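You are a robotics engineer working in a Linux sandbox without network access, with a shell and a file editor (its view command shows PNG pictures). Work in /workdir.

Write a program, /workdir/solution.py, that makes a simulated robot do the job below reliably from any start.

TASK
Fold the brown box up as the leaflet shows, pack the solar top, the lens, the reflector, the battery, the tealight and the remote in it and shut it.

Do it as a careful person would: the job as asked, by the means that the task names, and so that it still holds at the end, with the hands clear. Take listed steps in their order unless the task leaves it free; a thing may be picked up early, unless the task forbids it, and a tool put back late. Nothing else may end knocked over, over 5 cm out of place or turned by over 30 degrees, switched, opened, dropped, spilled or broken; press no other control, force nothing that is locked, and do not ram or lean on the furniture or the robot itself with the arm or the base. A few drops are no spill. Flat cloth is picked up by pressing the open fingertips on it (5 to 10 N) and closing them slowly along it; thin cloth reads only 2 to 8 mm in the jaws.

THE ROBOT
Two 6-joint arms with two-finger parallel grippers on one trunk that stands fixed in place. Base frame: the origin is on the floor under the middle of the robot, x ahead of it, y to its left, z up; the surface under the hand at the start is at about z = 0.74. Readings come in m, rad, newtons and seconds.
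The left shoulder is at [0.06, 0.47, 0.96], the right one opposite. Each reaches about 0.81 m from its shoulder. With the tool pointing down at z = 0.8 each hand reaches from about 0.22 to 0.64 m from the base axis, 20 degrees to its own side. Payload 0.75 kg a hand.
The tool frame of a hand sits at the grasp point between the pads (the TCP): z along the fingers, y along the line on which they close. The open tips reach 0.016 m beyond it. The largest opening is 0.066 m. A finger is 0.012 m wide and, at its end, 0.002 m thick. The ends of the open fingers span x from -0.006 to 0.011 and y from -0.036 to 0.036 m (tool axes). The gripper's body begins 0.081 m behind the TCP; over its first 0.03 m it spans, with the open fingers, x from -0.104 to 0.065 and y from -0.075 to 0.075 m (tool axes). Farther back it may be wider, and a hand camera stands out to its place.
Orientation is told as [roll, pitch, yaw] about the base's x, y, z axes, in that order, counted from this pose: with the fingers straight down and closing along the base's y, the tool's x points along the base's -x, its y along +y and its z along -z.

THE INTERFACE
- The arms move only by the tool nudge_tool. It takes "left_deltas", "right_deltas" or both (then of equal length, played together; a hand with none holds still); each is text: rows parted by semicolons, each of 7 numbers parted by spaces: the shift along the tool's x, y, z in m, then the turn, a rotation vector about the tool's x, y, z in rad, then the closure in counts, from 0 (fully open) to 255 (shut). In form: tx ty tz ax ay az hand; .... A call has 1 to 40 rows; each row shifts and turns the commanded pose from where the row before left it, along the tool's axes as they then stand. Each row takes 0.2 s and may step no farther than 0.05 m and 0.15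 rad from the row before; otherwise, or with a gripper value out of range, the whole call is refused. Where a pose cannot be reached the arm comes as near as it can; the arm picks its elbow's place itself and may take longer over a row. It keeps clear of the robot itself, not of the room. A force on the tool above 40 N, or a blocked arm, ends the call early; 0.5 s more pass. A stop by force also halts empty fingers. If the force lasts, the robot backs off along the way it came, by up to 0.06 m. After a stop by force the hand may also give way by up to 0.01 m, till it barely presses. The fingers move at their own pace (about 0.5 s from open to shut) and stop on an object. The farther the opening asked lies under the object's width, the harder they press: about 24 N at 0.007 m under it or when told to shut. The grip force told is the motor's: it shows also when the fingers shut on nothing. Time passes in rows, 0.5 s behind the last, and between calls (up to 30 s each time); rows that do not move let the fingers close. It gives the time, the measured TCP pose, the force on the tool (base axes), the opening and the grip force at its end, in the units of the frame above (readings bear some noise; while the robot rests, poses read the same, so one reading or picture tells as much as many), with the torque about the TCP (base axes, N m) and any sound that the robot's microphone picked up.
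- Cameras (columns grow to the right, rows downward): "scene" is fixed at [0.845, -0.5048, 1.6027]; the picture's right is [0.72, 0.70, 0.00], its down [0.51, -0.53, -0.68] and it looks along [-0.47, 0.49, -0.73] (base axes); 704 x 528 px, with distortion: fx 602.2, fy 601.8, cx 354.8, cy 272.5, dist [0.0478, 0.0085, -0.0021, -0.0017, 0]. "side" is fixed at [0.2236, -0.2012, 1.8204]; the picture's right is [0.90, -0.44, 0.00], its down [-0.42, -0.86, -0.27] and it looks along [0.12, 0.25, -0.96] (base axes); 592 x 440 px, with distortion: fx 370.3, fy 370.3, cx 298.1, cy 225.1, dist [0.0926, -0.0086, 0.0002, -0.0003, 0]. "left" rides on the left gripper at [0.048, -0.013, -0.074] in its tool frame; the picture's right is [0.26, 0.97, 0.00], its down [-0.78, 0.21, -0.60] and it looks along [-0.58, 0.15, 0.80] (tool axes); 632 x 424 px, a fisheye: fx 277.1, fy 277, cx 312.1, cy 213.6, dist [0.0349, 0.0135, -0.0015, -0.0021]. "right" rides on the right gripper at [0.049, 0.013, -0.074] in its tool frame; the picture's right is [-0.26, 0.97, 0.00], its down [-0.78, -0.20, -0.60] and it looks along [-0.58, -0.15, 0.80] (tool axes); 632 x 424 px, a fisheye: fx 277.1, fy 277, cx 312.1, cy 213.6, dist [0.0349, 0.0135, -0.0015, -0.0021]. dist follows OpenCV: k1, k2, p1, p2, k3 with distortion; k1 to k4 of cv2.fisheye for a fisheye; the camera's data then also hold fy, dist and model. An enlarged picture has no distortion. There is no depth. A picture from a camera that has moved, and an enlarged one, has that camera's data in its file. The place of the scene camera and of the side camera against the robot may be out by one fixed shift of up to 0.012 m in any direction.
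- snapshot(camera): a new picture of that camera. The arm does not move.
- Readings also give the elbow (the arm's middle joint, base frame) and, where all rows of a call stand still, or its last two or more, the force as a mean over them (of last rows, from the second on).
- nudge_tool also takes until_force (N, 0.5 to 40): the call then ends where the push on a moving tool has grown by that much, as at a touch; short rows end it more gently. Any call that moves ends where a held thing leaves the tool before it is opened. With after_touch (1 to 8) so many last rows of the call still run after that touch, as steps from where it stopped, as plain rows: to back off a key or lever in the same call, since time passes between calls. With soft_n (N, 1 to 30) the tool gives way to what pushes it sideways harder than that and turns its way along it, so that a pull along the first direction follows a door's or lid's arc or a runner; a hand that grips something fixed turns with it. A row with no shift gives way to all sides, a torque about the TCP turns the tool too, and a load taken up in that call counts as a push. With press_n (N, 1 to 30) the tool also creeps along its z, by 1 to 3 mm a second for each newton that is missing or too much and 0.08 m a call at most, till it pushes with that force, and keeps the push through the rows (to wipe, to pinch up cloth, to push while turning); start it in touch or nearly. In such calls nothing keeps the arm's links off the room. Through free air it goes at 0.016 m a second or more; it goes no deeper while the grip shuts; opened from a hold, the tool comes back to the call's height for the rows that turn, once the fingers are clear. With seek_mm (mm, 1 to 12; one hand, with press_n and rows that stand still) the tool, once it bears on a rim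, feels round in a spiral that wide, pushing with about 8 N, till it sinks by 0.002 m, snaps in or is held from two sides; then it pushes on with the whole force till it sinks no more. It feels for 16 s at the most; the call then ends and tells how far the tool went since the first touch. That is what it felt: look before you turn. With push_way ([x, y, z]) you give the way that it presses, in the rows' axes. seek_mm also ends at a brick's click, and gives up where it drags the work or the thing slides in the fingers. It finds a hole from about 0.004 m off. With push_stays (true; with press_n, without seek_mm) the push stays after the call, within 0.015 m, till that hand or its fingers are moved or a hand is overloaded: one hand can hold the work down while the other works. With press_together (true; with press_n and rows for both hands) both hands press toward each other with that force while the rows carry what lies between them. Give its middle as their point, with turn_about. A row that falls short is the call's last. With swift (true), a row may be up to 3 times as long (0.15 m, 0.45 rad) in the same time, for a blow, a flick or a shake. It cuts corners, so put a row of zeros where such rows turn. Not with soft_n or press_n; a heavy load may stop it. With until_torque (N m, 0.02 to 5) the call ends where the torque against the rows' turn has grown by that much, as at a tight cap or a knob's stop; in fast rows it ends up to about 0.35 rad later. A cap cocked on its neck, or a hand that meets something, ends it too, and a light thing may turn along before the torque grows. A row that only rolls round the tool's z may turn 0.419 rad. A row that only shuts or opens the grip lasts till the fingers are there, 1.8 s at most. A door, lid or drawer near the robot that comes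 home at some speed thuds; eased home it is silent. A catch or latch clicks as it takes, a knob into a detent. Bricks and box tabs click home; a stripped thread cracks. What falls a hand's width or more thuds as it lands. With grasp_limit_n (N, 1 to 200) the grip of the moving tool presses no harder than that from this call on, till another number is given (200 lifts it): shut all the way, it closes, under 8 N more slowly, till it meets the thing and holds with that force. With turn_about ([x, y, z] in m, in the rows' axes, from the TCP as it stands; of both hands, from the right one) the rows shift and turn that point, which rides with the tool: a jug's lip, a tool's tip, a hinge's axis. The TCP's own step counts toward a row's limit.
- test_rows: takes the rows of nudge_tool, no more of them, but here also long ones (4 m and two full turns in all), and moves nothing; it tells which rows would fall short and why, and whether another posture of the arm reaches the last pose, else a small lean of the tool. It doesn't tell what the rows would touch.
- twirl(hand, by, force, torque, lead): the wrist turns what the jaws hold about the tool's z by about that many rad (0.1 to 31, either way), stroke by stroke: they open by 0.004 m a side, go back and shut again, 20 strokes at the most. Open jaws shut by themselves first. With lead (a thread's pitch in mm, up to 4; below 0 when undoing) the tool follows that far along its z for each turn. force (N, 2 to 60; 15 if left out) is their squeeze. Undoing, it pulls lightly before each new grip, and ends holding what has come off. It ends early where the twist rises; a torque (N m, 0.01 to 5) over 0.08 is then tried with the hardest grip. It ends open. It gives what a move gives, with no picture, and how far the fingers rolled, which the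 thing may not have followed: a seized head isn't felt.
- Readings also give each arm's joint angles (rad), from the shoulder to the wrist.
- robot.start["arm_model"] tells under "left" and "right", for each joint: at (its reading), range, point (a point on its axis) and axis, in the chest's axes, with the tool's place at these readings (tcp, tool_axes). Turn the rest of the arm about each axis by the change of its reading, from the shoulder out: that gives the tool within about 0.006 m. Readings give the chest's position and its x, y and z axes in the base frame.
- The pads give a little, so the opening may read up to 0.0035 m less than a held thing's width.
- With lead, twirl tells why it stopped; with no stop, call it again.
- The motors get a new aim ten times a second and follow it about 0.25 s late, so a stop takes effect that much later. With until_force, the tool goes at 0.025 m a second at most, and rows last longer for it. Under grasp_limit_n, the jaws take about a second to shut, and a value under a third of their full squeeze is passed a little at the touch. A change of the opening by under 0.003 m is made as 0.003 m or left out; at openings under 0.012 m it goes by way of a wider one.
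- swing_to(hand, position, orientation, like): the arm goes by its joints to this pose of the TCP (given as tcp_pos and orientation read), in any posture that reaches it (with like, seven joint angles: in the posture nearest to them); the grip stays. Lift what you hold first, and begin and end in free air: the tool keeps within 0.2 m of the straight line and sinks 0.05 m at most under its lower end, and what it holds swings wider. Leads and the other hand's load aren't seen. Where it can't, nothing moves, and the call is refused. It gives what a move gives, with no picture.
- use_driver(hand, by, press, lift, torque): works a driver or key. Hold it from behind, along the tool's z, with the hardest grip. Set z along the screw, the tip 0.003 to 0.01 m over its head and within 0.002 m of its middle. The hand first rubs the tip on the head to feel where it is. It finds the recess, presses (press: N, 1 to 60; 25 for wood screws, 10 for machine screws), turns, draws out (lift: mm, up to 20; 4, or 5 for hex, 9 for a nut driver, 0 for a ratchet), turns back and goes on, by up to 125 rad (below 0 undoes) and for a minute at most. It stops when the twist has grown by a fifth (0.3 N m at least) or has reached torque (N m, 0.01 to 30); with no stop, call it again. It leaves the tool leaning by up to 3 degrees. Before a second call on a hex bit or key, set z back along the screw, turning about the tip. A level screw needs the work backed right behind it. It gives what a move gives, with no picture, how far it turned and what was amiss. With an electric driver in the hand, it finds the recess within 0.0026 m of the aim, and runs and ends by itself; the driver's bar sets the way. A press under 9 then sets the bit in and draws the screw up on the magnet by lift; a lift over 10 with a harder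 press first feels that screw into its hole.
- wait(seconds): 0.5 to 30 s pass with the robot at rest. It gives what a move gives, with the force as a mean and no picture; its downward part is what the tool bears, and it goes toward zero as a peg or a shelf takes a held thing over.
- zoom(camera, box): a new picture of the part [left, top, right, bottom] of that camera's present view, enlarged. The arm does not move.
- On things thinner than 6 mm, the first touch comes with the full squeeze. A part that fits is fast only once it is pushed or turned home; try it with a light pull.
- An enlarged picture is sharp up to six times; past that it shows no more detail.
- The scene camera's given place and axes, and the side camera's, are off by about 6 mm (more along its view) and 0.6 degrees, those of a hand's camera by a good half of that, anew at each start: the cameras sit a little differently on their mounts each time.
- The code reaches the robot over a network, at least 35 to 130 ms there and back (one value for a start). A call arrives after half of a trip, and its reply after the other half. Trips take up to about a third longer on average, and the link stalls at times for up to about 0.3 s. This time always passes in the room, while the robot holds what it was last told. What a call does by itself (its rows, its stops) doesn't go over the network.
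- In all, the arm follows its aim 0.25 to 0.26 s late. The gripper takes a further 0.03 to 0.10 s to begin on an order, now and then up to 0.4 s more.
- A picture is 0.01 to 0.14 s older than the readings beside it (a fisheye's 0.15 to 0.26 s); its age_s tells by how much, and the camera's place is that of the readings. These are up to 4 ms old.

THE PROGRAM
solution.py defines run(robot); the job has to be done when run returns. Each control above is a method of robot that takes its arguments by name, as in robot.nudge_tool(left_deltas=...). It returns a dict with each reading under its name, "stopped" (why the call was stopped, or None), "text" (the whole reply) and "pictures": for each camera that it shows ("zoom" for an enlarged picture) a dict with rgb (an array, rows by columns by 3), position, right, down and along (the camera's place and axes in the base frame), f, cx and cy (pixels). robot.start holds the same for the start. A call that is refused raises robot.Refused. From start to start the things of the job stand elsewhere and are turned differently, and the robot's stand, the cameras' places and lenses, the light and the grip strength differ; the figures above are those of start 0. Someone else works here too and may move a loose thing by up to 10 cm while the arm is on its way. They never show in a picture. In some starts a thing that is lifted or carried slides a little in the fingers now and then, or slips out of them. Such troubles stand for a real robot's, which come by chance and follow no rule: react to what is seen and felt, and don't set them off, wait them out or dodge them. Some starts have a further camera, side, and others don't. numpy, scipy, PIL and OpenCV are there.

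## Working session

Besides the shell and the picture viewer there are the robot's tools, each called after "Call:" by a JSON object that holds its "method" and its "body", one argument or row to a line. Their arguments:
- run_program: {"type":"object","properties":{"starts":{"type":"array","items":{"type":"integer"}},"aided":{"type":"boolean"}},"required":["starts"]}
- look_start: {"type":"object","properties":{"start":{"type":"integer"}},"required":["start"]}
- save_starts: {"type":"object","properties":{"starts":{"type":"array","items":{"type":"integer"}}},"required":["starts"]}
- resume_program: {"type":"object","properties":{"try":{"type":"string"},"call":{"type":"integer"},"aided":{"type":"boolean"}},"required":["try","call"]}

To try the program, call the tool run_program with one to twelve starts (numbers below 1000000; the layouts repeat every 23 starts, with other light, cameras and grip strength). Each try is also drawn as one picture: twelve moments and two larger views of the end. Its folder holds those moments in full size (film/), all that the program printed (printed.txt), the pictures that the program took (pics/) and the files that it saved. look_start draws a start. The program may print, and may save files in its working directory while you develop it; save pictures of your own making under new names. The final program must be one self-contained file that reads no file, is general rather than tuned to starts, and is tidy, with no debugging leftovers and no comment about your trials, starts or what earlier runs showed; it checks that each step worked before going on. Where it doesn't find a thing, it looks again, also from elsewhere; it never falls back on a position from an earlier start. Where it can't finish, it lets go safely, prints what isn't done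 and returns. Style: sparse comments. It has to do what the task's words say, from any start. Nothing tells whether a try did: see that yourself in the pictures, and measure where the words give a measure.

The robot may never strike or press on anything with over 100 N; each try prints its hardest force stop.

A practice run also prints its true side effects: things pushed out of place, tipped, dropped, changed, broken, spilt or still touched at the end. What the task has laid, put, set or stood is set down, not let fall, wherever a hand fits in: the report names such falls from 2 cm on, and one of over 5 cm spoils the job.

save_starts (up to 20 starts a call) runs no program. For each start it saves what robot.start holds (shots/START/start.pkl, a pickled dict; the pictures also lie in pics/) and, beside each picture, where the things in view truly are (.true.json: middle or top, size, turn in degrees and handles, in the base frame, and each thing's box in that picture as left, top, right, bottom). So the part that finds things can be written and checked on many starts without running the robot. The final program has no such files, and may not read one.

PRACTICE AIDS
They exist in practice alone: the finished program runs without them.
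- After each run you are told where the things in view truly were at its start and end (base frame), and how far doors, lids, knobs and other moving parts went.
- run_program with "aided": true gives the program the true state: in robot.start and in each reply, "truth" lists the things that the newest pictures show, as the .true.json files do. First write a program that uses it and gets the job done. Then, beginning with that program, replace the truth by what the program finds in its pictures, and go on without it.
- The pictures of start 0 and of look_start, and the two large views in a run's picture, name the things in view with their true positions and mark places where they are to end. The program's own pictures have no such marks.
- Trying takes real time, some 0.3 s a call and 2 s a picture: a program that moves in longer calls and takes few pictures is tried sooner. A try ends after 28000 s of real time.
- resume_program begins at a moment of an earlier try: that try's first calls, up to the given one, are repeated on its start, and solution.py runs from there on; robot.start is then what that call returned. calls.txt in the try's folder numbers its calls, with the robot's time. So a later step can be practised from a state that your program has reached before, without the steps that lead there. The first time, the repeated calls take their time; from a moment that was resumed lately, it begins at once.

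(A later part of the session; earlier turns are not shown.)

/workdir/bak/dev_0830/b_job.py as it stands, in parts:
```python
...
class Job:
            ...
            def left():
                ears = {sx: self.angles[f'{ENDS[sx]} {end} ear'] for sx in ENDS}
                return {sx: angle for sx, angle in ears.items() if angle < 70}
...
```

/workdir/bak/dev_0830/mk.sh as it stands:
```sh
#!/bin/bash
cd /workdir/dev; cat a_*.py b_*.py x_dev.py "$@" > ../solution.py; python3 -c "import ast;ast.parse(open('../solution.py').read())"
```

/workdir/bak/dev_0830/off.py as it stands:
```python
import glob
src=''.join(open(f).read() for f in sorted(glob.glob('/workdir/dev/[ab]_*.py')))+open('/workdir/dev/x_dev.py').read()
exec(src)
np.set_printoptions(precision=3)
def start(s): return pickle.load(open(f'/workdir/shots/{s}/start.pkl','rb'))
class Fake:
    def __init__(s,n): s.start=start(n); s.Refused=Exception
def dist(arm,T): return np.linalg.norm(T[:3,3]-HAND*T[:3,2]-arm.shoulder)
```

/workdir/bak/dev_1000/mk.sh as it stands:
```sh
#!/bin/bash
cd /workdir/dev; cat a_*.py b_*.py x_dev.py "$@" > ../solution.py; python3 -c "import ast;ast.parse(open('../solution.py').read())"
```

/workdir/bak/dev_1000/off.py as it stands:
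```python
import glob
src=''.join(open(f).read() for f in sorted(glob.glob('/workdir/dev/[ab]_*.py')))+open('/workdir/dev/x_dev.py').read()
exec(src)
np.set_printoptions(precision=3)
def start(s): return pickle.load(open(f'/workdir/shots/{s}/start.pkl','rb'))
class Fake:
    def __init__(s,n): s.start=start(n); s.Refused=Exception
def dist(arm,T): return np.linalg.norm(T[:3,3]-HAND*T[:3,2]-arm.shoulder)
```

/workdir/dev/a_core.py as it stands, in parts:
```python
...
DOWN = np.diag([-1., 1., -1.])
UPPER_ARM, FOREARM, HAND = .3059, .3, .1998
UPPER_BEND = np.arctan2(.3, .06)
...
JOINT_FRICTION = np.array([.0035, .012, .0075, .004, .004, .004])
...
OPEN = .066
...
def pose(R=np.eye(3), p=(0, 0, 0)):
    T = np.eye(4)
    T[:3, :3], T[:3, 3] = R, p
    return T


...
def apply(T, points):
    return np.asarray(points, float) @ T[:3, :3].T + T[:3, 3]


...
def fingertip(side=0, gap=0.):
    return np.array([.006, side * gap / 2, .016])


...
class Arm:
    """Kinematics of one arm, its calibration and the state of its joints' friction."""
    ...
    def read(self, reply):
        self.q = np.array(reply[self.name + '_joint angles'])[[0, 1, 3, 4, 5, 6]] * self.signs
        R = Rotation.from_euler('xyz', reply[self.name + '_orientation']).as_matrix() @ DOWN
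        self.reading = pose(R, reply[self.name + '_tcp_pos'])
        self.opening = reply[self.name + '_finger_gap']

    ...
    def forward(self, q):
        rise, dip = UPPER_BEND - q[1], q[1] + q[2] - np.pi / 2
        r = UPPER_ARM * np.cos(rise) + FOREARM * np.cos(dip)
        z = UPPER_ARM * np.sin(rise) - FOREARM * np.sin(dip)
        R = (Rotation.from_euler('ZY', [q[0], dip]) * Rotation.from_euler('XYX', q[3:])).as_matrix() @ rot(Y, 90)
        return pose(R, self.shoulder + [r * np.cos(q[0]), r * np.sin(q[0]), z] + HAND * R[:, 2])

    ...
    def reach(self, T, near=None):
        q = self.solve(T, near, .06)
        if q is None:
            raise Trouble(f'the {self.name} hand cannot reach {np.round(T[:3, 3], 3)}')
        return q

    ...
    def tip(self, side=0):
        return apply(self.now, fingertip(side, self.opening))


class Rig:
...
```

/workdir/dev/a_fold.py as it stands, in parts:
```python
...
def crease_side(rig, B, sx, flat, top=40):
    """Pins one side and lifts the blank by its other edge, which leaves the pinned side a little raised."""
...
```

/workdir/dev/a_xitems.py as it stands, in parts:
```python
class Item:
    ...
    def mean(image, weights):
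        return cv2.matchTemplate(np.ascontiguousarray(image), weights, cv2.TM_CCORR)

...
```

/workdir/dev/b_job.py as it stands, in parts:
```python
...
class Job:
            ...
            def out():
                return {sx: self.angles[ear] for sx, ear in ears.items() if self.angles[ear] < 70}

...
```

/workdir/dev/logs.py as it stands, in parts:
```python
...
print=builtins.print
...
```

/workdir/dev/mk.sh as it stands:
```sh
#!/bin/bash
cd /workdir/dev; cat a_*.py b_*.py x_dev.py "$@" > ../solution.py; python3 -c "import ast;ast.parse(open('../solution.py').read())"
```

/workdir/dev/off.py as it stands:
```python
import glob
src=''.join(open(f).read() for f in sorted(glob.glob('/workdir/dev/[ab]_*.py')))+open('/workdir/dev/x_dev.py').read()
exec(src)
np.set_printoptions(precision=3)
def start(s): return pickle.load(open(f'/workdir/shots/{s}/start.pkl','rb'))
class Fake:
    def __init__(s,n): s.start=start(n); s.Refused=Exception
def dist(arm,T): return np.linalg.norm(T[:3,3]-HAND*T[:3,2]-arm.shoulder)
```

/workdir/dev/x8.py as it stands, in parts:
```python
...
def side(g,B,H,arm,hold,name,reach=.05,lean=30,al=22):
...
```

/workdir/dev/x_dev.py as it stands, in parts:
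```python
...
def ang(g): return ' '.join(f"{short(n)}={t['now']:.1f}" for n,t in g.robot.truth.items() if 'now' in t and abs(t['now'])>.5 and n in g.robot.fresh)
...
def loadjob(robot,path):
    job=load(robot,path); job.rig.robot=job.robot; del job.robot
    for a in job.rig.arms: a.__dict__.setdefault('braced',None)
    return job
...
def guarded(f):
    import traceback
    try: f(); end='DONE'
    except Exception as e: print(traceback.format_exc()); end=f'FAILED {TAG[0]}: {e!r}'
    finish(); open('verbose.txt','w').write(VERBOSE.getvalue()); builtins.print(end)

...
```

```bash
cd /workdir; grep -A38 '## creasing the near side 0' runs/072_start59/verbose.txt | cut -c1-210 | grep -v '^  '; grep -B2 -A3 'out of reach' runs/072_start56/verbose.txt | cut -c1-220; python3 - <<'EOF'
import glob,pickle,numpy as np,re
exec(open('/workdir/dev/logs.py').read())
class R: start={'truth':[]}; Refused=Exception
for d in sorted(glob.glob('/workdir/runs/07[02]_start*')):
    f=sorted(glob.glob(d+'/c*.pkl'))[0]
    job=loadjob(R,f[14:-4])
    T=pose(DOWN,(.25,0,.8))
    v=open(d+'/verbose.txt').read()
    print(d[14:],[ (1000*(T-a.forward(a.reach(T)))[:3,3]).round(0) for a in job.rig.arms], re.findall(r'creasing the near side.*?@([\d.]+)',open(d+'/out.txt').read(),re.S)[:1], v.count('out of reach'))
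EOF
```

```text
## creasing the near side 0 call 81
creasing the near side  in [254.8  -2.3  -3.5] [0.393, -0.082] -179.0
 a 10 e -3.1 -4.1 Nside=8.5 Fside=2.3 [0.389, -0.085] 180.0 tilt 9
 a 20 e -1.8 -3.4 Nside=17.6 Fside=5.0 [0.386, -0.085] 180.0 tilt 18
 a 30 e -0.6 -0.9 Nside=27.9 Fside=5.7 [0.378, -0.086] 179.0 tilt 28
 a 40 e -0.5 -0.6 Nside=37.9 Fside=6.5 [0.369, -0.086] 179.0 tilt 38
JUMP brown box 97 [0.368, -0.086, 0.805] [0.391, -0.086, 0.745] 0.13
 q94 [1 -0 0.3] Nside=8/9 @0.393,-0.087,-1
## creasing the far side 0 call 105
creasing the far side  in [251.5   2.5   9.1] Nside=12.3 [0.392, -0.087] 179.0
 a 10 e -2.6 4.1 Nside=18.7 Fside=9.5 [0.393, -0.087] 179.0 tilt 10
 a 20 e -14.8 8.3 Nside=12.4 [0.391, -0.087] 179.0
 q95 [1 -0 0.3] @0.393,-0.087,-1
## creasing the far side 1 call 130
creasing the far side 1 in [251.3   3.1  11.7] Nside=13.2 [0.392, -0.087] 179.0
 a 10 e -3.1 1.8 Nside=17.8 Fside=9.9 [0.393, -0.087] 179.0 tilt 10
 a 20 e -14.2 7.8 Nside=12.4 [0.391, -0.087] 179.0
 q95 [1 0 0.4] @0.393,-0.087,-1
## creasing the far side 2 call 155
creasing the far side 2 in [237.3   1.3  22.5] Nside=12.4 [0.392, -0.087] 179.0
 a 10 e -12.1 9.4 Nside=12.4 [0.392, -0.087] 179.0
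 q95 [2 1 0.4] @0.394,-0.086,-1
## folding the far side up 0 call 179
folding the far side up  a 11 e 2.9 -0.5 b -1.7 0.3 Nside=12.4 Fside=5.5 [0.391, -0.087] 179.0
 a 21 e 1.7 -5.1 b -2.7 3.6 Nside=12.4 Fside=10.4 [0.39, -0.088] 179.0
 a 31 e 2.4 -2.9 b -3.5 5.8 Nside=12.4 Fside=20.8 [0.39, -0.089] 179.0
 a 41 e -0.4 -4.9 b -2.1 9.3 Nside=12.4 Fside=26.7 [0.386, -0.089] 179.0
 a 51 e -16.1 19.6 b 9.2 -2.3 Nside=12.4 Fside=9.0 [0.384, -0.089] 180.0
 a 61 e -1.5 7.4 b 9.6 -8.3 Nside=12.4 Fside=9.0 [0.385, -0.09] 180.0
 a 71 e -4.0 2.5 b 10.4 -11.3 Nside=12.4 Fside=9.0 [0.385, -0.09] 180.0
 a 81 e -2.8 1.5 b 10.0 -13.9 Nside=12.4 Fside=9.0 [0.385, -0.09] 180.0
 a 91 e -4.1 2.5 b 9.9 -16.9 Nside=12.4 Fside=9.0 [0.385, -0.09] 180.0
 a 101 e -3.1 3.5 b 8.7 -20.5 Nside=12.4 Fside=9.0 [0.385, -0.09] 180.0
 a 111 e -3.1 0.9 b 6.9 -22.2 Nside=12.4 Fside=9.0 [0.385, -0.09] 180.0
 a 121 e -1.3 1.6 b 3.7 -24.0 Nside=12.4 Fside=9.0 [0.385, -0.09] 180.0
 a 131 e -1.0 -1.9 b 0.1 -23.1 Nside=12.4 Fside=9.0 [0.385, -0.09] 180.0
 a 141 e -1.3 -2.7 b -3.2 -21.2 Nside=12.4 Fside=9.0 [0.385, -0.09] 180.0
 a 151 e -2.0 -0.5 b -5.6 -20.0 Nside=12.4 Fside=9.0 [0.385, -0.09] 180.0
 a 162 e -3.5 -1.3 b -7.2 -17.8 Nside=12.4 Fside=9.0 [0.385, -0.09] 180.0
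 q89 [4 1 0.0] Fside=85/0 Ffear=-10/0 Fbear=-9/0 @0.391,-0.091,2
## folding the near side up 0 call 161
folding the near side up TEXT 169 nudge_tool left hand out of reach, approached as far as the arm can: row 1 (row 1: the arm would meet the robot's body; short by 0.003 m and 0.017 rad)
 a 11.94124183904766 e -0.1 4.9 b 0.1 -3.0 Nside=17.6 Fside=85.6 [0.387, -0.092] -178.0
 a 21.94124183904766 e 0.5 3.0 b -0.7 -4.7 Nside=23.7 Fside=85.6 [0.387, -0.092] -178.0
 a 31.94124183904766 e 0.9 0.2 b -2.1 -4.7 Nside=29.1 Fside=85.6 [0.387, -0.092] -178.0
070_start46 [array([ 1.,  0., -3.]), array([ 1., -1., -0.])] ['0.398'] 0
070_start48 [array([2., 7., 2.]), array([-4.,  1.,  2.])] ['0.396'] 0
070_start50 [array([ 0., -4.,  3.]), array([ 2.,  2., -2.])] ['0.393'] 0
070_start51 [array([ 8., 12., -1.]), array([-4., 12., -2.])] ['0.402'] 0
070_start52 [array([-3.,  1.,  5.]), array([-3., -0.,  3.])] ['0.393'] 0
070_start53 [array([ 3., 15., -1.]), array([-7.,  4.,  1.])] ['0.395'] 0
070_start63 [array([-2., 10.,  1.]), array([-3., -4.,  1.])] ['0.392'] 0
070_start66 [array([4., 0., 1.]), array([-1.,  7.,  2.])] ['0.398'] 0
072_start47 [array([ 1., -1., -2.]), array([ 1., -2.,  1.])] ['0.395'] 0
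072_start56 [array([ 5., -1.,  4.]), array([-0., 11.,  3.])] ['0.396'] 1
072_start57 [array([ 1., -3.,  1.]), array([ 4.,  2., -1.])] ['0.395'] 0
072_start58 [array([3., 5., 2.]), array([-3.,  6.,  1.])] ['0.396'] 0
072_start59 [array([-1., -2.,  3.]), array([1., 2., 2.])] ['0.393'] 9
072_start60 [array([ 1.,  3., -0.]), array([ 0., -2.,  1.])] ['0.398'] 0
072_start61 [array([ 3., 10., -1.]), array([-3.,  3.,  2.])] ['0.397'] 0
072_start62 [array([ 0., -2.,  1.]), array([ 1., -1.,  1.])] ['0.389'] 0
```

```bash
cd /workdir; for d in runs/07[02]_start*; do echo -n "${d:5} "; grep -h -A4 '^creasing the far side  *in' $d/verbose.txt | head -5 | sed -e 's/creasing the far side//' -e 's/\[0\..*//' -e 's/Nside=[-0-9.]*//' | tr '\n' '|' | cut -c1-200; echo; done; cat dev/dry2.py; sed -n 1,94p dev/dry.py | head -60
```

```text
070_start46   in [254.6   0.7  -5.3]  | a 10 e -4.2 -7.5  Fside=5.1 | a 20 e -5.6 -7.7  Fside=13.9 | a 30 e -6.8 -8.3  Fside=23.1 | a 40 e -7.4 -6.3  Fside=33.3 |

070_start48   in [251.7  -1.4  -2.4]  | a 10 e -2.7 -3.7  Fside=6.7 | a 20 e -3.9 -3.9  Fside=16.1 | a 30 e -5.2 -5.3  Fside=25.3 | a 40 e -6.1 -0.6  Fside=35.6 |

070_start50   in [250.   -2.   -3.1]  | a 10 e -2.4 -3.8  Fside=7.5 | a 20 e -4.8 -4.4  Fside=16.6 | a 30 e -6.0 -5.4  Fside=25.7 | a 40 e -7.9 -2.3  Fside=35.8 |

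070_start51   in [256.5  -1.   -2.4]  | a 10 e -5.3 -4.9  Fside=5.9 | a 20 e -7.1 -7.4  Fside=14.3 | a 30 e -7.9 -7.1  Fside=23.8 | a 40 e -7.7 -1.6  Fside=34.8 |

070_start52   in [251.1   0.1  -5. ]  | a 10 e -2.7 -4.8  Fside=6.9 | a 20 e -3.5 -6.9  Fside=15.8 | a 30 e -4.6 -6.3  Fside=25.6 | a 40 e -5.6 -0.6  Fside=36.1 |

070_start53   in [254.6   0.9  -4.9]  | a 10 e -3.7 -7.8  Fside=4.7 | a 20 e -4.7 -10.0  Fside=13.4 | a 30 e -5.3 -7.4  Fside=23.6 | a 40 e -5.0 -0.7  Fside=34.7 |

070_start63   in [252.1   2.6  -1.3]  | a 10 e -3.0 -4.5  Fside=7.1 | a 20 e -4.3 -7.1  Fside=15.5 | a 30 e -6.3 -6.7  Fside=24.9 | a 40 e -7.7 -0.8  Fside=36.0 |

070_start66   in [250.8   2.8  -2.4]  | a 10 e -2.7 -4.7  Fside=7.6 | a 20 e -4.8 -5.4  Fside=16.7 | a 30 e -7.0 -3.5  Fside=26.7 | a 40 e -7.4 1.2  Fside=37.2 |

072_start47   in [249.4   0.7  -2.2]  | a 10 e -2.8 -4.1  Fside=7.4 | a 20 e -4.4 -4.7  Fside=16.3 | a 30 e -5.7 -2.7  Fside=26.4 | a 40 e -7.2 1.0  Fside=36.8 |

072_start56   in [250.5   1.9   4.2]  | a 10 e -2.6 -2.8  Fside=8.1 | a 20 e -5.5 -1.6  Fside=17.8 | a 30 e -6.5 -1.0  Fside=26.9 | a 40 e -7.6 4.2  Fside=38.0 |

072_start57   in [250.3   2.1  -1.4]  | a 10 e -2.6 -3.1  Fside=7.9 | a 20 e -4.5 -5.6  Fside=16.7 | a 30 e -7.1 -4.8  Fside=26.4 | a 40 e -7.6 -0.7  Fside=36.8 |

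072_start58   in [250.    1.    4.6]  | a 10 e -2.7 -2.6  Fside=8.0 | a 20 e -4.9 0.0  Fside=17.8 | a 30 e -7.0 -1.3  Fside=27.4 | a 40 e -8.0 6.6  Fside=38.5 |

072_start59   in [251.5   2.5   9.1]  | a 10 e -2.6 4.1  Fside=9.5 | a 20 e -14.8 8.3  | q95 [1 -0 0.3] @0.393,-0.087,-1|##  1 call 130|

072_start60   in [255.6  -2.1  -7.9]  | a 10 e -4.4 -7.2  Fside=4.1 | a 20 e -5.6 -9.6  Fside=12.5 | a 30 e -5.1 -9.2  Fside=21.9 | a 40 e -5.0 -4.8  Fside=32.7 |

072_start61   in [254.9   1.1  -4.5]  | a 10 e -4.8 -4.3  Fside=5.5 | a 20 e -5.6 -6.3  Fside=14.1 | a 30 e -6.6 -6.8  Fside=23.5 | a 40 e -7.2 -1.6  Fside=34.4 |

072_start62   in [250.5  -0.5  -0.8]  | a 10 e -1.8 -3.3  Fside=7.8 | a 20 e -4.0 -5.3  Fside=16.4 | a 30 e -5.6 -6.3  Fside=25.6 | a 40 e -7.1 0.5  Fside=36.6 |

src0=open('/workdir/dev/dry.py').read()
import sys; sys.argv=[sys.argv[0],'14']
exec(src0[:src0.index('try: JOB.survey()')])
def trial(name,B,f):
    WHERE[:]=[B]; JOB.B=B; TAG[0]=''; JOB.survey(); ROWS.clear(); QS.clear()
    try: f(B); JOB.survey()
    except Trouble as e: builtins.print(name,'TROUBLE',e); ROWS.clear(); return
    TAG[0]=name; flush()
QS=[]
def at(x,y,a=0): return pose(rot(Z,a),[x,y,.74])
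"""dry.py START [dx dy dyaw] : whole job with ideal arms; reports small margins"""
import sys,io,contextlib,json
exec(open("/workdir/dev/off.py").read())
from scipy.spatial import cKDTree
def boxpts(lo,hi,h=.012):
    ax=[np.linspace(a,b,max(2,int((b-a)/h)+1)) for a,b in zip(lo,hi)]
    P=np.stack(np.meshgrid(*ax),-1).reshape(-1,3)
    return P[np.any(np.isclose(P,lo)|np.isclose(P,hi),1)]
def hand(arm,gap):
    s=-1 if arm.name=='left' else 1
    body=[boxpts((-.02,-.076,-.1),(.02,.076,-.072)),boxpts((-.034,-.04,-.19),(.034,.04,-.095)),boxpts((.039,s*.013-.014,-.097),(.065,s*.013+.014,-.074)),boxpts((-.104,-.026,-.14),(-.03,.026,-.085))]
    f=[]
    for t in np.linspace(.12,1.3,10):
        u=min(t,1); z=.016-.065*t
        for sg in (1,-1):
            for x in np.linspace(.001-.028*u,.011+.018*u,4):
                for y in (gap/2+.008*u,gap/2+.002+.025*u): f.append((x,sg*y,z))
    return np.vstack(body),np.array(f)
ROWS=[]; real={}; MODE=['']
op=Arm.pushing
def pushing(s,T,F,point=fingertip()):
    A=op(s,T,F,point); real[s.name,tuple(np.round(A[:3,3],5))]=T; return A
Arm.pushing=pushing
def check(g,travel):
    pts={}; row={}
    for a in g.arms:
        T=real.get((a.name,tuple(np.round(a.goal[:3,3],5))),a.goal); q=a.solve(T,a.aim); a.q=a.aim if q is None else q; a.opening=a.gap
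        b,f=hand(a,a.gap); b=apply(T,b); f=apply(T,f); P=np.vstack([b,f]); pts[a]=P
        n=a.name[0]
        row[n+'.reach']=.603-dist(a,a.goal),.02; row[n+'.joint']=min((a.aim-JOINT_LOW).min(),(JOINT_HIGH-a.aim).min()),.12; row[n+'.q4']=a.aim[4],.2
        row[n+'.bodyz']=b[:,2].min()-.74,.015; low=P[P[:,2]<.85]
        if travel and a in travel: row[n+'.travelz']=P[:,2].min()-.74,.068
        C=apply(a.goal,np.vstack(hand(a,a.gap))); row[n+'.keep']=np.maximum(C[:,0]-.172,C[:,2]-.83).min(),.03
        if TAG[0] not in ITEMS and not JOB.packed:
            P2=np.vstack([P,apply(T,hand_points(a.gap))])
            row[n+'.items']=clearance(P2,[(pose(rot(Z,TR[k]['yaw']),[*TR[k]['centre'][:2],.74]),i.length,i.width,i.height+.005) for k,i in ITEMS.items()]),.015
        P=P[P[:,1]<.16]
        if len(P): row[n+'.leaflet']=(.60+.6*(P[:,2]-.74)-P[:,0]).min(),.03
    for a,o in (g.arms,g.arms[::-1]):
        q=a.aim+a.offsets; rise=UPPER_BEND-q[1]; e=a.shoulder+UPPER_ARM*np.array([np.cos(rise)*np.cos(q[0]),np.cos(rise)*np.sin(q[0]),np.sin(rise)])
        T=a.goal; L=np.linspace(T[:3,3]-HAND*T[:3,2],e,31)
        row[('travel' if travel else '')+a.name[0]+'.fore']=cKDTree(pts[o]).query(L)[0].min()-.035,.045
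    row['travelhands' if travel else 'hands']=cKDTree(pts[g.left]).query(pts[g.right])[0].min(),.025
    ROWS.append(row)
def play(g,plan,**k):
    travel=sys._getframe(1).f_code.co_name=='travel'; n=max(map(len,plan.values()))
    for i in range(n):
        for a,rows in plan.items(): a.aim,a.gap=rows[i]
        if travel or i==n-1: check(g,travel and list(plan))
    g.robot.n+=1+n//40; return True
Rig.play=play
Rig.call=lambda g,c,**k: {'stopped':None}
Rig.look=lambda *a,**k: None
Rig.settle=lambda *a,**k: None
def swing(g,arm,T): arm.q=arm.aim=arm.reach(T)
Rig.swing=swing
def flush():
    keys=sorted({k for r in ROWS for k in r}); bad=[]
    for k in keys:
        v=min(r[k] for r in ROWS if k in r)
```

```bash
cd /workdir; cat > dev/x44.py <<'EOF'
_order=Arm.order
def order(s,q):
    T=_order(s,q)
    upper, fore = UPPER_ARM * np.cos(UPPER_BEND - q[1]), FOREARM * np.sin(q[1] + q[2])
    sag = np.array([0, .004 + .045 * upper + .025 * fore, .025 * fore, 0, 0, 0])
    s.clip=(T-s.forward(q + JOINT_FRICTION * s.way - sag + s.trim))[0,3]
    return T
Arm.order=order
def run(robot):
    def f():
        job=loadjob(robot,'072_start59/c105'); rig=job.rig; B=job.B; left,right=rig.arms; sx=1
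        for a in rig.arms: a.astray=False; a.clip=0
        c=Rig.call
        def call(g,control,**k):
            r=c(g,control,**k)
            if 'left_deltas' in k:
                print(g.robot.n,'goal',1000*apply(left.goal,fingertip(-1,OPEN))-[0,0,740],'is',1000*left.tip(-1)-[0,0,740],1000*left.tip(1)-[0,0,740],'clip',round(1000*left.clip,1),'trim',1000*left.trim,'err',1000*(left.q-left.aim),'F',r['left_ft_force'],ang(g))
            return r
        Rig.call=call
        print(left.offsets*1000,B[:3,3]*1000)
        crease_side(rig,B,1,False,20)
    guarded(f)
EOF
dev/mk.sh x44.py
```

```text
(no output)
```

Call:
{"method": "resume_program", "body": {
  "try": "072_start59",
  "call": 105,
  "aided": true
}}

```text
start 59: the program ran to its end; ended at 283 s after 19 calls; force stops 0; side effects: none; picture: runs/073_start59/film.png
truly, at the start (base frame, m): brown box middle [0.434, -0.043, 0.741], turned -156.0 degrees; solar top middle [0.34, 0.212, 0.75], turned 16.0 degrees; brown box inside top [0.434, -0.044, 0.743], turned -156.0 degrees; lens middle [0.308, 0.296, 0.751], turned -15.0 degrees; reflector middle [0.447, 0.241, 0.752], turned 12.0 degrees; battery middle [0.435, 0.347, 0.748], turned 5.0 degrees; tealight middle [0.541, 0.195, 0.753], turned 31.0 degrees; remote middle [0.514, 0.377, 0.748], turned -11.0 degrees; brown box front wall middle [0.38, 0.078, 0.741], turned to -0.0 degrees (shut 90.0, open 0.0); brown box right front ear middle [0.264, 0.027, 0.741], turned to -0.0 degrees (shut 90.0, open 0.0); brown box wall top middle [0.368, 0.105, 0.741], turned to -0.0 degrees (shut 90.0, open 0.0); brown box right side middle [0.317, -0.094, 0.741], turned to 0.0 degrees (shut 90.0, open 0.0); brown box inner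 wall middle [0.357, 0.13, 0.741], turned to 0.0 degrees (shut 90.0, open 0.0); brown box left front ear middle [0.496, 0.13, 0.741], turned to -0.0 degrees (shut 90.0, open 0.0); brown box left side middle [0.55, 0.009, 0.741], turned to 0.0 degrees (shut 90.0, open 0.0); brown box back wall middle [0.487, -0.164, 0.741], turned to -0.0 degrees (shut 90.0, open 0.0)
truly, at the end (base frame, m): brown box middle [0.392, -0.087, 0.742], turned 179.0 degrees; solar top middle [0.34, 0.212, 0.75], turned 16.0 degrees; brown box inside top [0.392, -0.088, 0.743], turned 179.0 degrees; lens middle [0.308, 0.296, 0.751], turned -15.0 degrees; reflector middle [0.447, 0.241, 0.752], turned 12.0 degrees; battery middle [0.435, 0.347, 0.748], turned 5.0 degrees; tealight middle [0.541, 0.195, 0.753], turned 31.0 degrees; remote middle [0.514, 0.377, 0.748], turned -11.0 degrees; brown box right side middle [0.266, -0.086, 0.747], turned to 12.6 degrees (shut 90.0, open 0.0); brown box left side middle [0.519, -0.088, 0.744], turned to 4.6 degrees (shut 90.0, open 0.0); brown box right back ear middle [0.265, -0.217, 0.747], turned to 0.5 degrees (shut 90.0, open 0.0); brown box left back ear middle [0.518, -0.22, 0.744], turned to 0.8 degrees (shut 90.0, open 0.0); brown box right front ear middle [0.267, 0.047, 0.747], turned to -0.1 degrees (shut 90.0, open 0.0); brown box left front ear middle [0.52, 0.045, 0.744], turned to 0.1 degrees (shut 90.0, open 0.0); brown box back wall middle [0.391, -0.219, 0.741], turned to -0.0 degrees (shut 90.0, open 0.0); brown box front wall middle [0.393, 0.046, 0.742], turned to 0.3 degrees (shut 90.0, open 0.0)
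truly, parts that move: brown box front wall turns from 90 (shut) to 0 (open) degrees: -0 at the start, -0.1 to 1.7 on the way, 0.3 at the end; brown box right front ear turns from 90 (shut) to 0 (open) degrees: -0 at the start, -0.1 to 0.1 on the way, -0.1 at the end; brown box wall top turns from 90 (shut) to 0 (open) degrees: -0 at the start, -0 to 0.6 on the way, 0.5 at the end; brown box right side turns from 90 (shut) to 0 (open) degrees: 0 at the start, -0.1 to 38.1 on the way, 12.6 at the end; brown box inner wall turns from 90 (shut) to 0 (open) degrees: 0 at the start, 0 to 0 on the way, -0 at the end; brown box left front ear turns from 90 (shut) to 0 (open) degrees: -0 at the start, -0.2 to 0.1 on the way, 0.1 at the end; brown box left side turns from 90 (shut) to 0 (open) degrees: 0 at the start, 0 to 18.7 on the way, 4.6 at the end; brown box back wall turns from 90 (shut) to 0 (open) degrees: -0 at the start, -0 to 12.3 on the way, -0 at the end
DONE
```

```bash
cd /workdir; grep -v TEXT runs/073_start59/verbose.txt | cut -c1-260
```

```text
[ 13.1 -15.5  13.5 -51.3 -21.2 -43.1] [393.3 -87.1 740. ]
110 goal [ 233.2 -104.4   74.1] is [ 232.4 -102.8   70. ] [ 297.8 -104.    78.9] clip 0.0 trim [ -1.4   9.1   9.1 -15.   -6.   11.5] err [ 0.4  7.5 -3.4 -2.   9.4  6. ] F [-1.0, 2.9, 3.6] Nside=8.7 Nbear=0.9
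111 goal [ 234.2 -104.4    9.1] is [ 236.4 -102.8    6.8] [ 301.7 -103.8   16.2] clip 2.4 trim [ -1.4   9.1   9.1 -15.   -6.   11.5] err [ 3.3  5.5 -6.9 12.4 10.6 -3.9] F [-4.5, 11.0, 4.1] Nside=8.7 Nbear=0.9
112 goal [ 234.2 -104.4    9.1] is [ 236.4 -103.1    6.6] [ 301.7 -104.6   16. ] clip 5.2 trim [ -4.1   4.7  14.6 -15.  -14.4  14.6] err [  5.3   5.5  -1.9 -13.6  -0.4  29.1] F [5.2, -13.8, -4.9] Nside=8.7 Nbear=0.9
113 goal [ 234.2 -104.4    9.1] is [ 236.3 -102.2    5.8] [ 301.7 -103.3   15.3] clip 5.9 trim [ -8.3   0.3  15.   -4.1 -14.1  -8.7] err [ 3.3  5.5 -1.9 10.4  3.6 -0.9] F [4.1, -12.1, -6.7] Nside=8.7 Nbear=0.9
114 goal [ 234.2 -104.4    9.1] is [ 235.4 -104.3    8. ] [ 300.8 -104.9   16.9] clip 6.6 trim [-11.   -4.1  15.  -12.5 -15.   -8. ] err [  3.3   3.5  -1.9 -11.6  -0.4   8.1] F [4.0, -8.9, -8.1] Nside=8.7 Nbear=0.9
115 goal [ 235.8 -103.2    0.7] is [ 236.7 -107.     6.4] [ 302.1 -107.8   15.8] clip 5.1 trim [-11.   -4.1  15.  -12.5 -15.   -8. ] err [-0.4 -5.7 -6.2 -4.6 -1.7  3.2] F [-4.3, 9.1, 4.7] Nside=8.7 Nbear=0.9
116 goal [ 250.  -103.4    7.3] is [ 242.3 -105.4    7.8] [ 307.6 -105.6   17.2] clip 0.0 trim [-11.   -4.1  15.  -12.5 -15.   -8. ] err [-14.6  -4.3   8.3  10.2  -8.  -23.2] F [-0.5, -0.8, -8.2] Nside=9.7 Nbear=0.9
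117 goal [ 262.5 -101.9   10.6] is [ 243.1 -106.8    9.5] [ 308.3 -107.6   19.4] clip 0.0 trim [-11.   -4.1  15.  -12.5 -15.   -8. ] err [-32.8  -1.5   7.4   0.7  -3.6  -8.6] F [-2.3, -1.8, -7.1] Nside=12.1 Nbear=0.8
 in [251.1   2.3   5.3] Nside=12.1 [0.392, -0.087] 179.0
118 goal [ 267.5 -102.4   55.5] is [ 249.9 -106.9   52.7] [ 315.2 -107.2   62.5] clip 0.0 trim [-11.   -4.1  15.  -12.5 -15.   -8. ] err [-29.7   1.3   7.3   1.8  -4.7 -14.3] F [-3.4, -0.9, -8.4] Nside=19.1 fwall=0.7 Fside=8.5 bwall=2.7 Nbear=0.8
 a 10 e -3.0 -0.1 Nside=19.1 Fside=8.5 [0.393, -0.087] 179.0 tilt 9
119 goal [ 279.  -101.1   96.3] is [ 262.1 -106.2   93.3] [ 327.4 -106.5  102.9] clip 0.0 trim [-11.   -4.1  15.  -12.5 -15.   -8. ] err [-28.2   4.    1.8   0.3   1.7 -16.1] F [-2.0, -2.7, -9.4] Nside=19.3 fwall=1.3 Fside=18.0 bwall=5.4 Nbear=0.8
 a 20 e -4.4 -1.2 Nside=19.3 Fside=18.0 [0.397, -0.087] 179.0 tilt 18
121 goal [ 228.5 -106.6   22.7] is [ 231.2 -110.6   29.2] [ 296.5 -111.1   38.5] clip 8.0 trim [-11.   -4.1  15.  -12.5 -15.   -8. ] err [  2.7  -4.5 -10.9  -5.3   1.5   3.1] F [2.7, -9.7, -3.1] Nside=12.6 Fside=1.4 Fbear=0.8
122 goal [ 228.5 -106.6   62.7] is [ 225.4 -108.2   65.4] [ 290.7 -108.9   74.5] clip 0.0 trim [-11.   -4.1  15.  -12.5 -15.   -8. ] err [ -6.2  -4.8   0.5   3.6  -0.1 -10.3] F [1.4, -3.4, -6.7] Nside=12.6 Fside=1.4 Fbear=0.8
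```

```bash
cd /workdir; python3 - <<'EOF'
import glob,pickle,numpy as np,re
exec(open('/workdir/dev/logs.py').read())
class R: start={'truth':[]}; Refused=Exception
for k in 0,1:
  E=[];Tm=[]
  for d in sorted(glob.glob('/workdir/runs/07[02]_start*')):
    e=[];t=[]
    for f in sorted(glob.glob(d+'/c*.pkl')):
        a=loadjob(R,f[14:-4]).rig.arms[k]
        e.append(a.q-a.aim); t.append(a.trim)
    e=np.array(e)*1000;t=np.array(t)*1000; E.append(e);Tm.append(t)
    if k==0: builtins.print(d[14:],'mean trim',t.mean(0),'mean e-t',(e-t).mean(0),'sd',(e-t).std(0))
  E=np.vstack(E);Tm=np.vstack(Tm)
  for s in 0,.5,1: builtins.print('keep',s,'rms',np.sqrt(((E-(1-s)*Tm)**2).mean(0)))
EOF
```

```text
070_start46 mean trim [-0.644  4.241 10.931 -7.763 -2.992  6.1  ] mean e-t [-0.975 -5.802 -5.466  7.552 -1.418 -3.837] sd [3.793 4.263 4.904 3.521 5.983 3.9  ]
070_start48 mean trim [-2.466  8.177  2.702 -8.56  -1.395  0.663] mean e-t [-2.307 -6.573  0.508 13.131 -2.56  -3.093] sd [3.393 4.835 5.916 6.153 4.773 4.133]
070_start50 mean trim [ 0.355  6.887  1.574 -7.972 -0.59   3.613] mean e-t [-2.321 -6.701 -0.94   8.481  0.402 -0.777] sd [2.819 5.52  8.26  7.238 4.635 4.368]
070_start51 mean trim [-2.04   3.748  3.889 -6.152 -2.758  5.069] mean e-t [-2.101 -1.637 -3.622  7.916  3.771 -2.043] sd [2.624 5.378 7.238 7.038 5.704 5.266]
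070_start52 mean trim [ -3.592  14.199  -0.416 -10.087  -3.691   2.564] mean e-t [  0.65  -15.955   0.834   9.902   3.229  -0.946] sd [3.079 4.817 6.216 5.003 6.861 5.809]
070_start53 mean trim [ 0.467  2.449  3.032 -4.456 -0.596  1.059] mean e-t [-0.748 -2.058 -0.301  5.625 -1.964  0.803] sd [ 4.42   5.614  9.866 10.954  6.549  9.429]
070_start63 mean trim [-0.882  4.209 -2.872 -4.96   3.189 -0.678] mean e-t [-1.143 -4.916  5.095  6.222 -4.209 -0.842] sd [3.538 5.459 9.079 7.65  6.42  5.737]
070_start66 mean trim [-2.809  6.153  2.251 -4.938 -0.67   1.068] mean e-t [-0.268 -5.74   0.588  6.866 -1.077 -1.003] sd [1.867 6.992 7.084 6.296 4.143 3.644]
072_start47 mean trim [ 0.519  1.873  3.781 -4.537 -1.19   2.869] mean e-t [-2.91  -1.312 -2.649  6.1   -0.347 -3.143] sd [4.253 5.419 8.785 6.22  8.164 5.918]
072_start56 mean trim [-1.255  0.669  2.399 -4.723 -2.365  0.912] mean e-t [-1.165 -0.645 -1.696  3.756  1.778 -0.505] sd [1.731 5.165 3.951 6.849 3.115 6.446]
072_start57 mean trim [-1.552  2.908  3.753 -4.021 -0.805  0.261] mean e-t [ 0.711 -1.998 -2.341  3.982  1.017 -0.414] sd [2.869 7.018 4.989 6.122 4.487 4.818]
072_start58 mean trim [ -0.472   8.149   9.912 -13.331  -7.72    8.806] mean e-t [ -3.565  -5.561 -12.421  14.958   8.755  -6.263] sd [2.761 6.421 6.972 4.808 5.391 5.878]
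072_start59 mean trim [ -7.428   4.9    11.261 -11.208  -9.721   4.178] mean e-t [ -3.44   -3.85  -11.96   12.022   7.061  -5.479] sd [2.139 7.18  3.915 3.777 2.215 2.704]
072_start60 mean trim [ -3.734   8.427   6.934 -13.455  -3.728   9.343] mean e-t [-5.552 -6.555 -7.122 16.57   6.014 -6.043] sd [1.824 5.706 6.318 7.455 5.053 3.729]
072_start61 mean trim [ -3.708  12.149  -1.252 -10.037  -0.609   1.66 ] mean e-t [  1.177 -15.157   0.99   13.2     1.786  -1.543] sd [ 6.814 10.796  9.247  5.     4.841  6.408]
072_start62 mean trim [ -3.328  10.168   8.351 -10.444  -3.124   0.391] mean e-t [ 2.305 -9.256 -3.225 12.837  1.301  0.422] sd [4.704 5.917 6.013 3.974 3.928 4.653]
keep 0 rms [ 4.21   9.703  8.594 11.56   6.468  6.207]
keep 0.5 rms [4.595 7.09  6.972 7.629 5.624 5.753]
keep 1 rms [5.623 6.968 7.75  6.144 6.186 7.704]
keep 0 rms [ 8.974 15.569  7.917 13.114 11.675 14.255]
keep 0.5 rms [ 9.339 12.555  8.356 11.101 12.261 13.394]
keep 1 rms [10.033 11.637 10.72  11.434 13.276 13.917]
```

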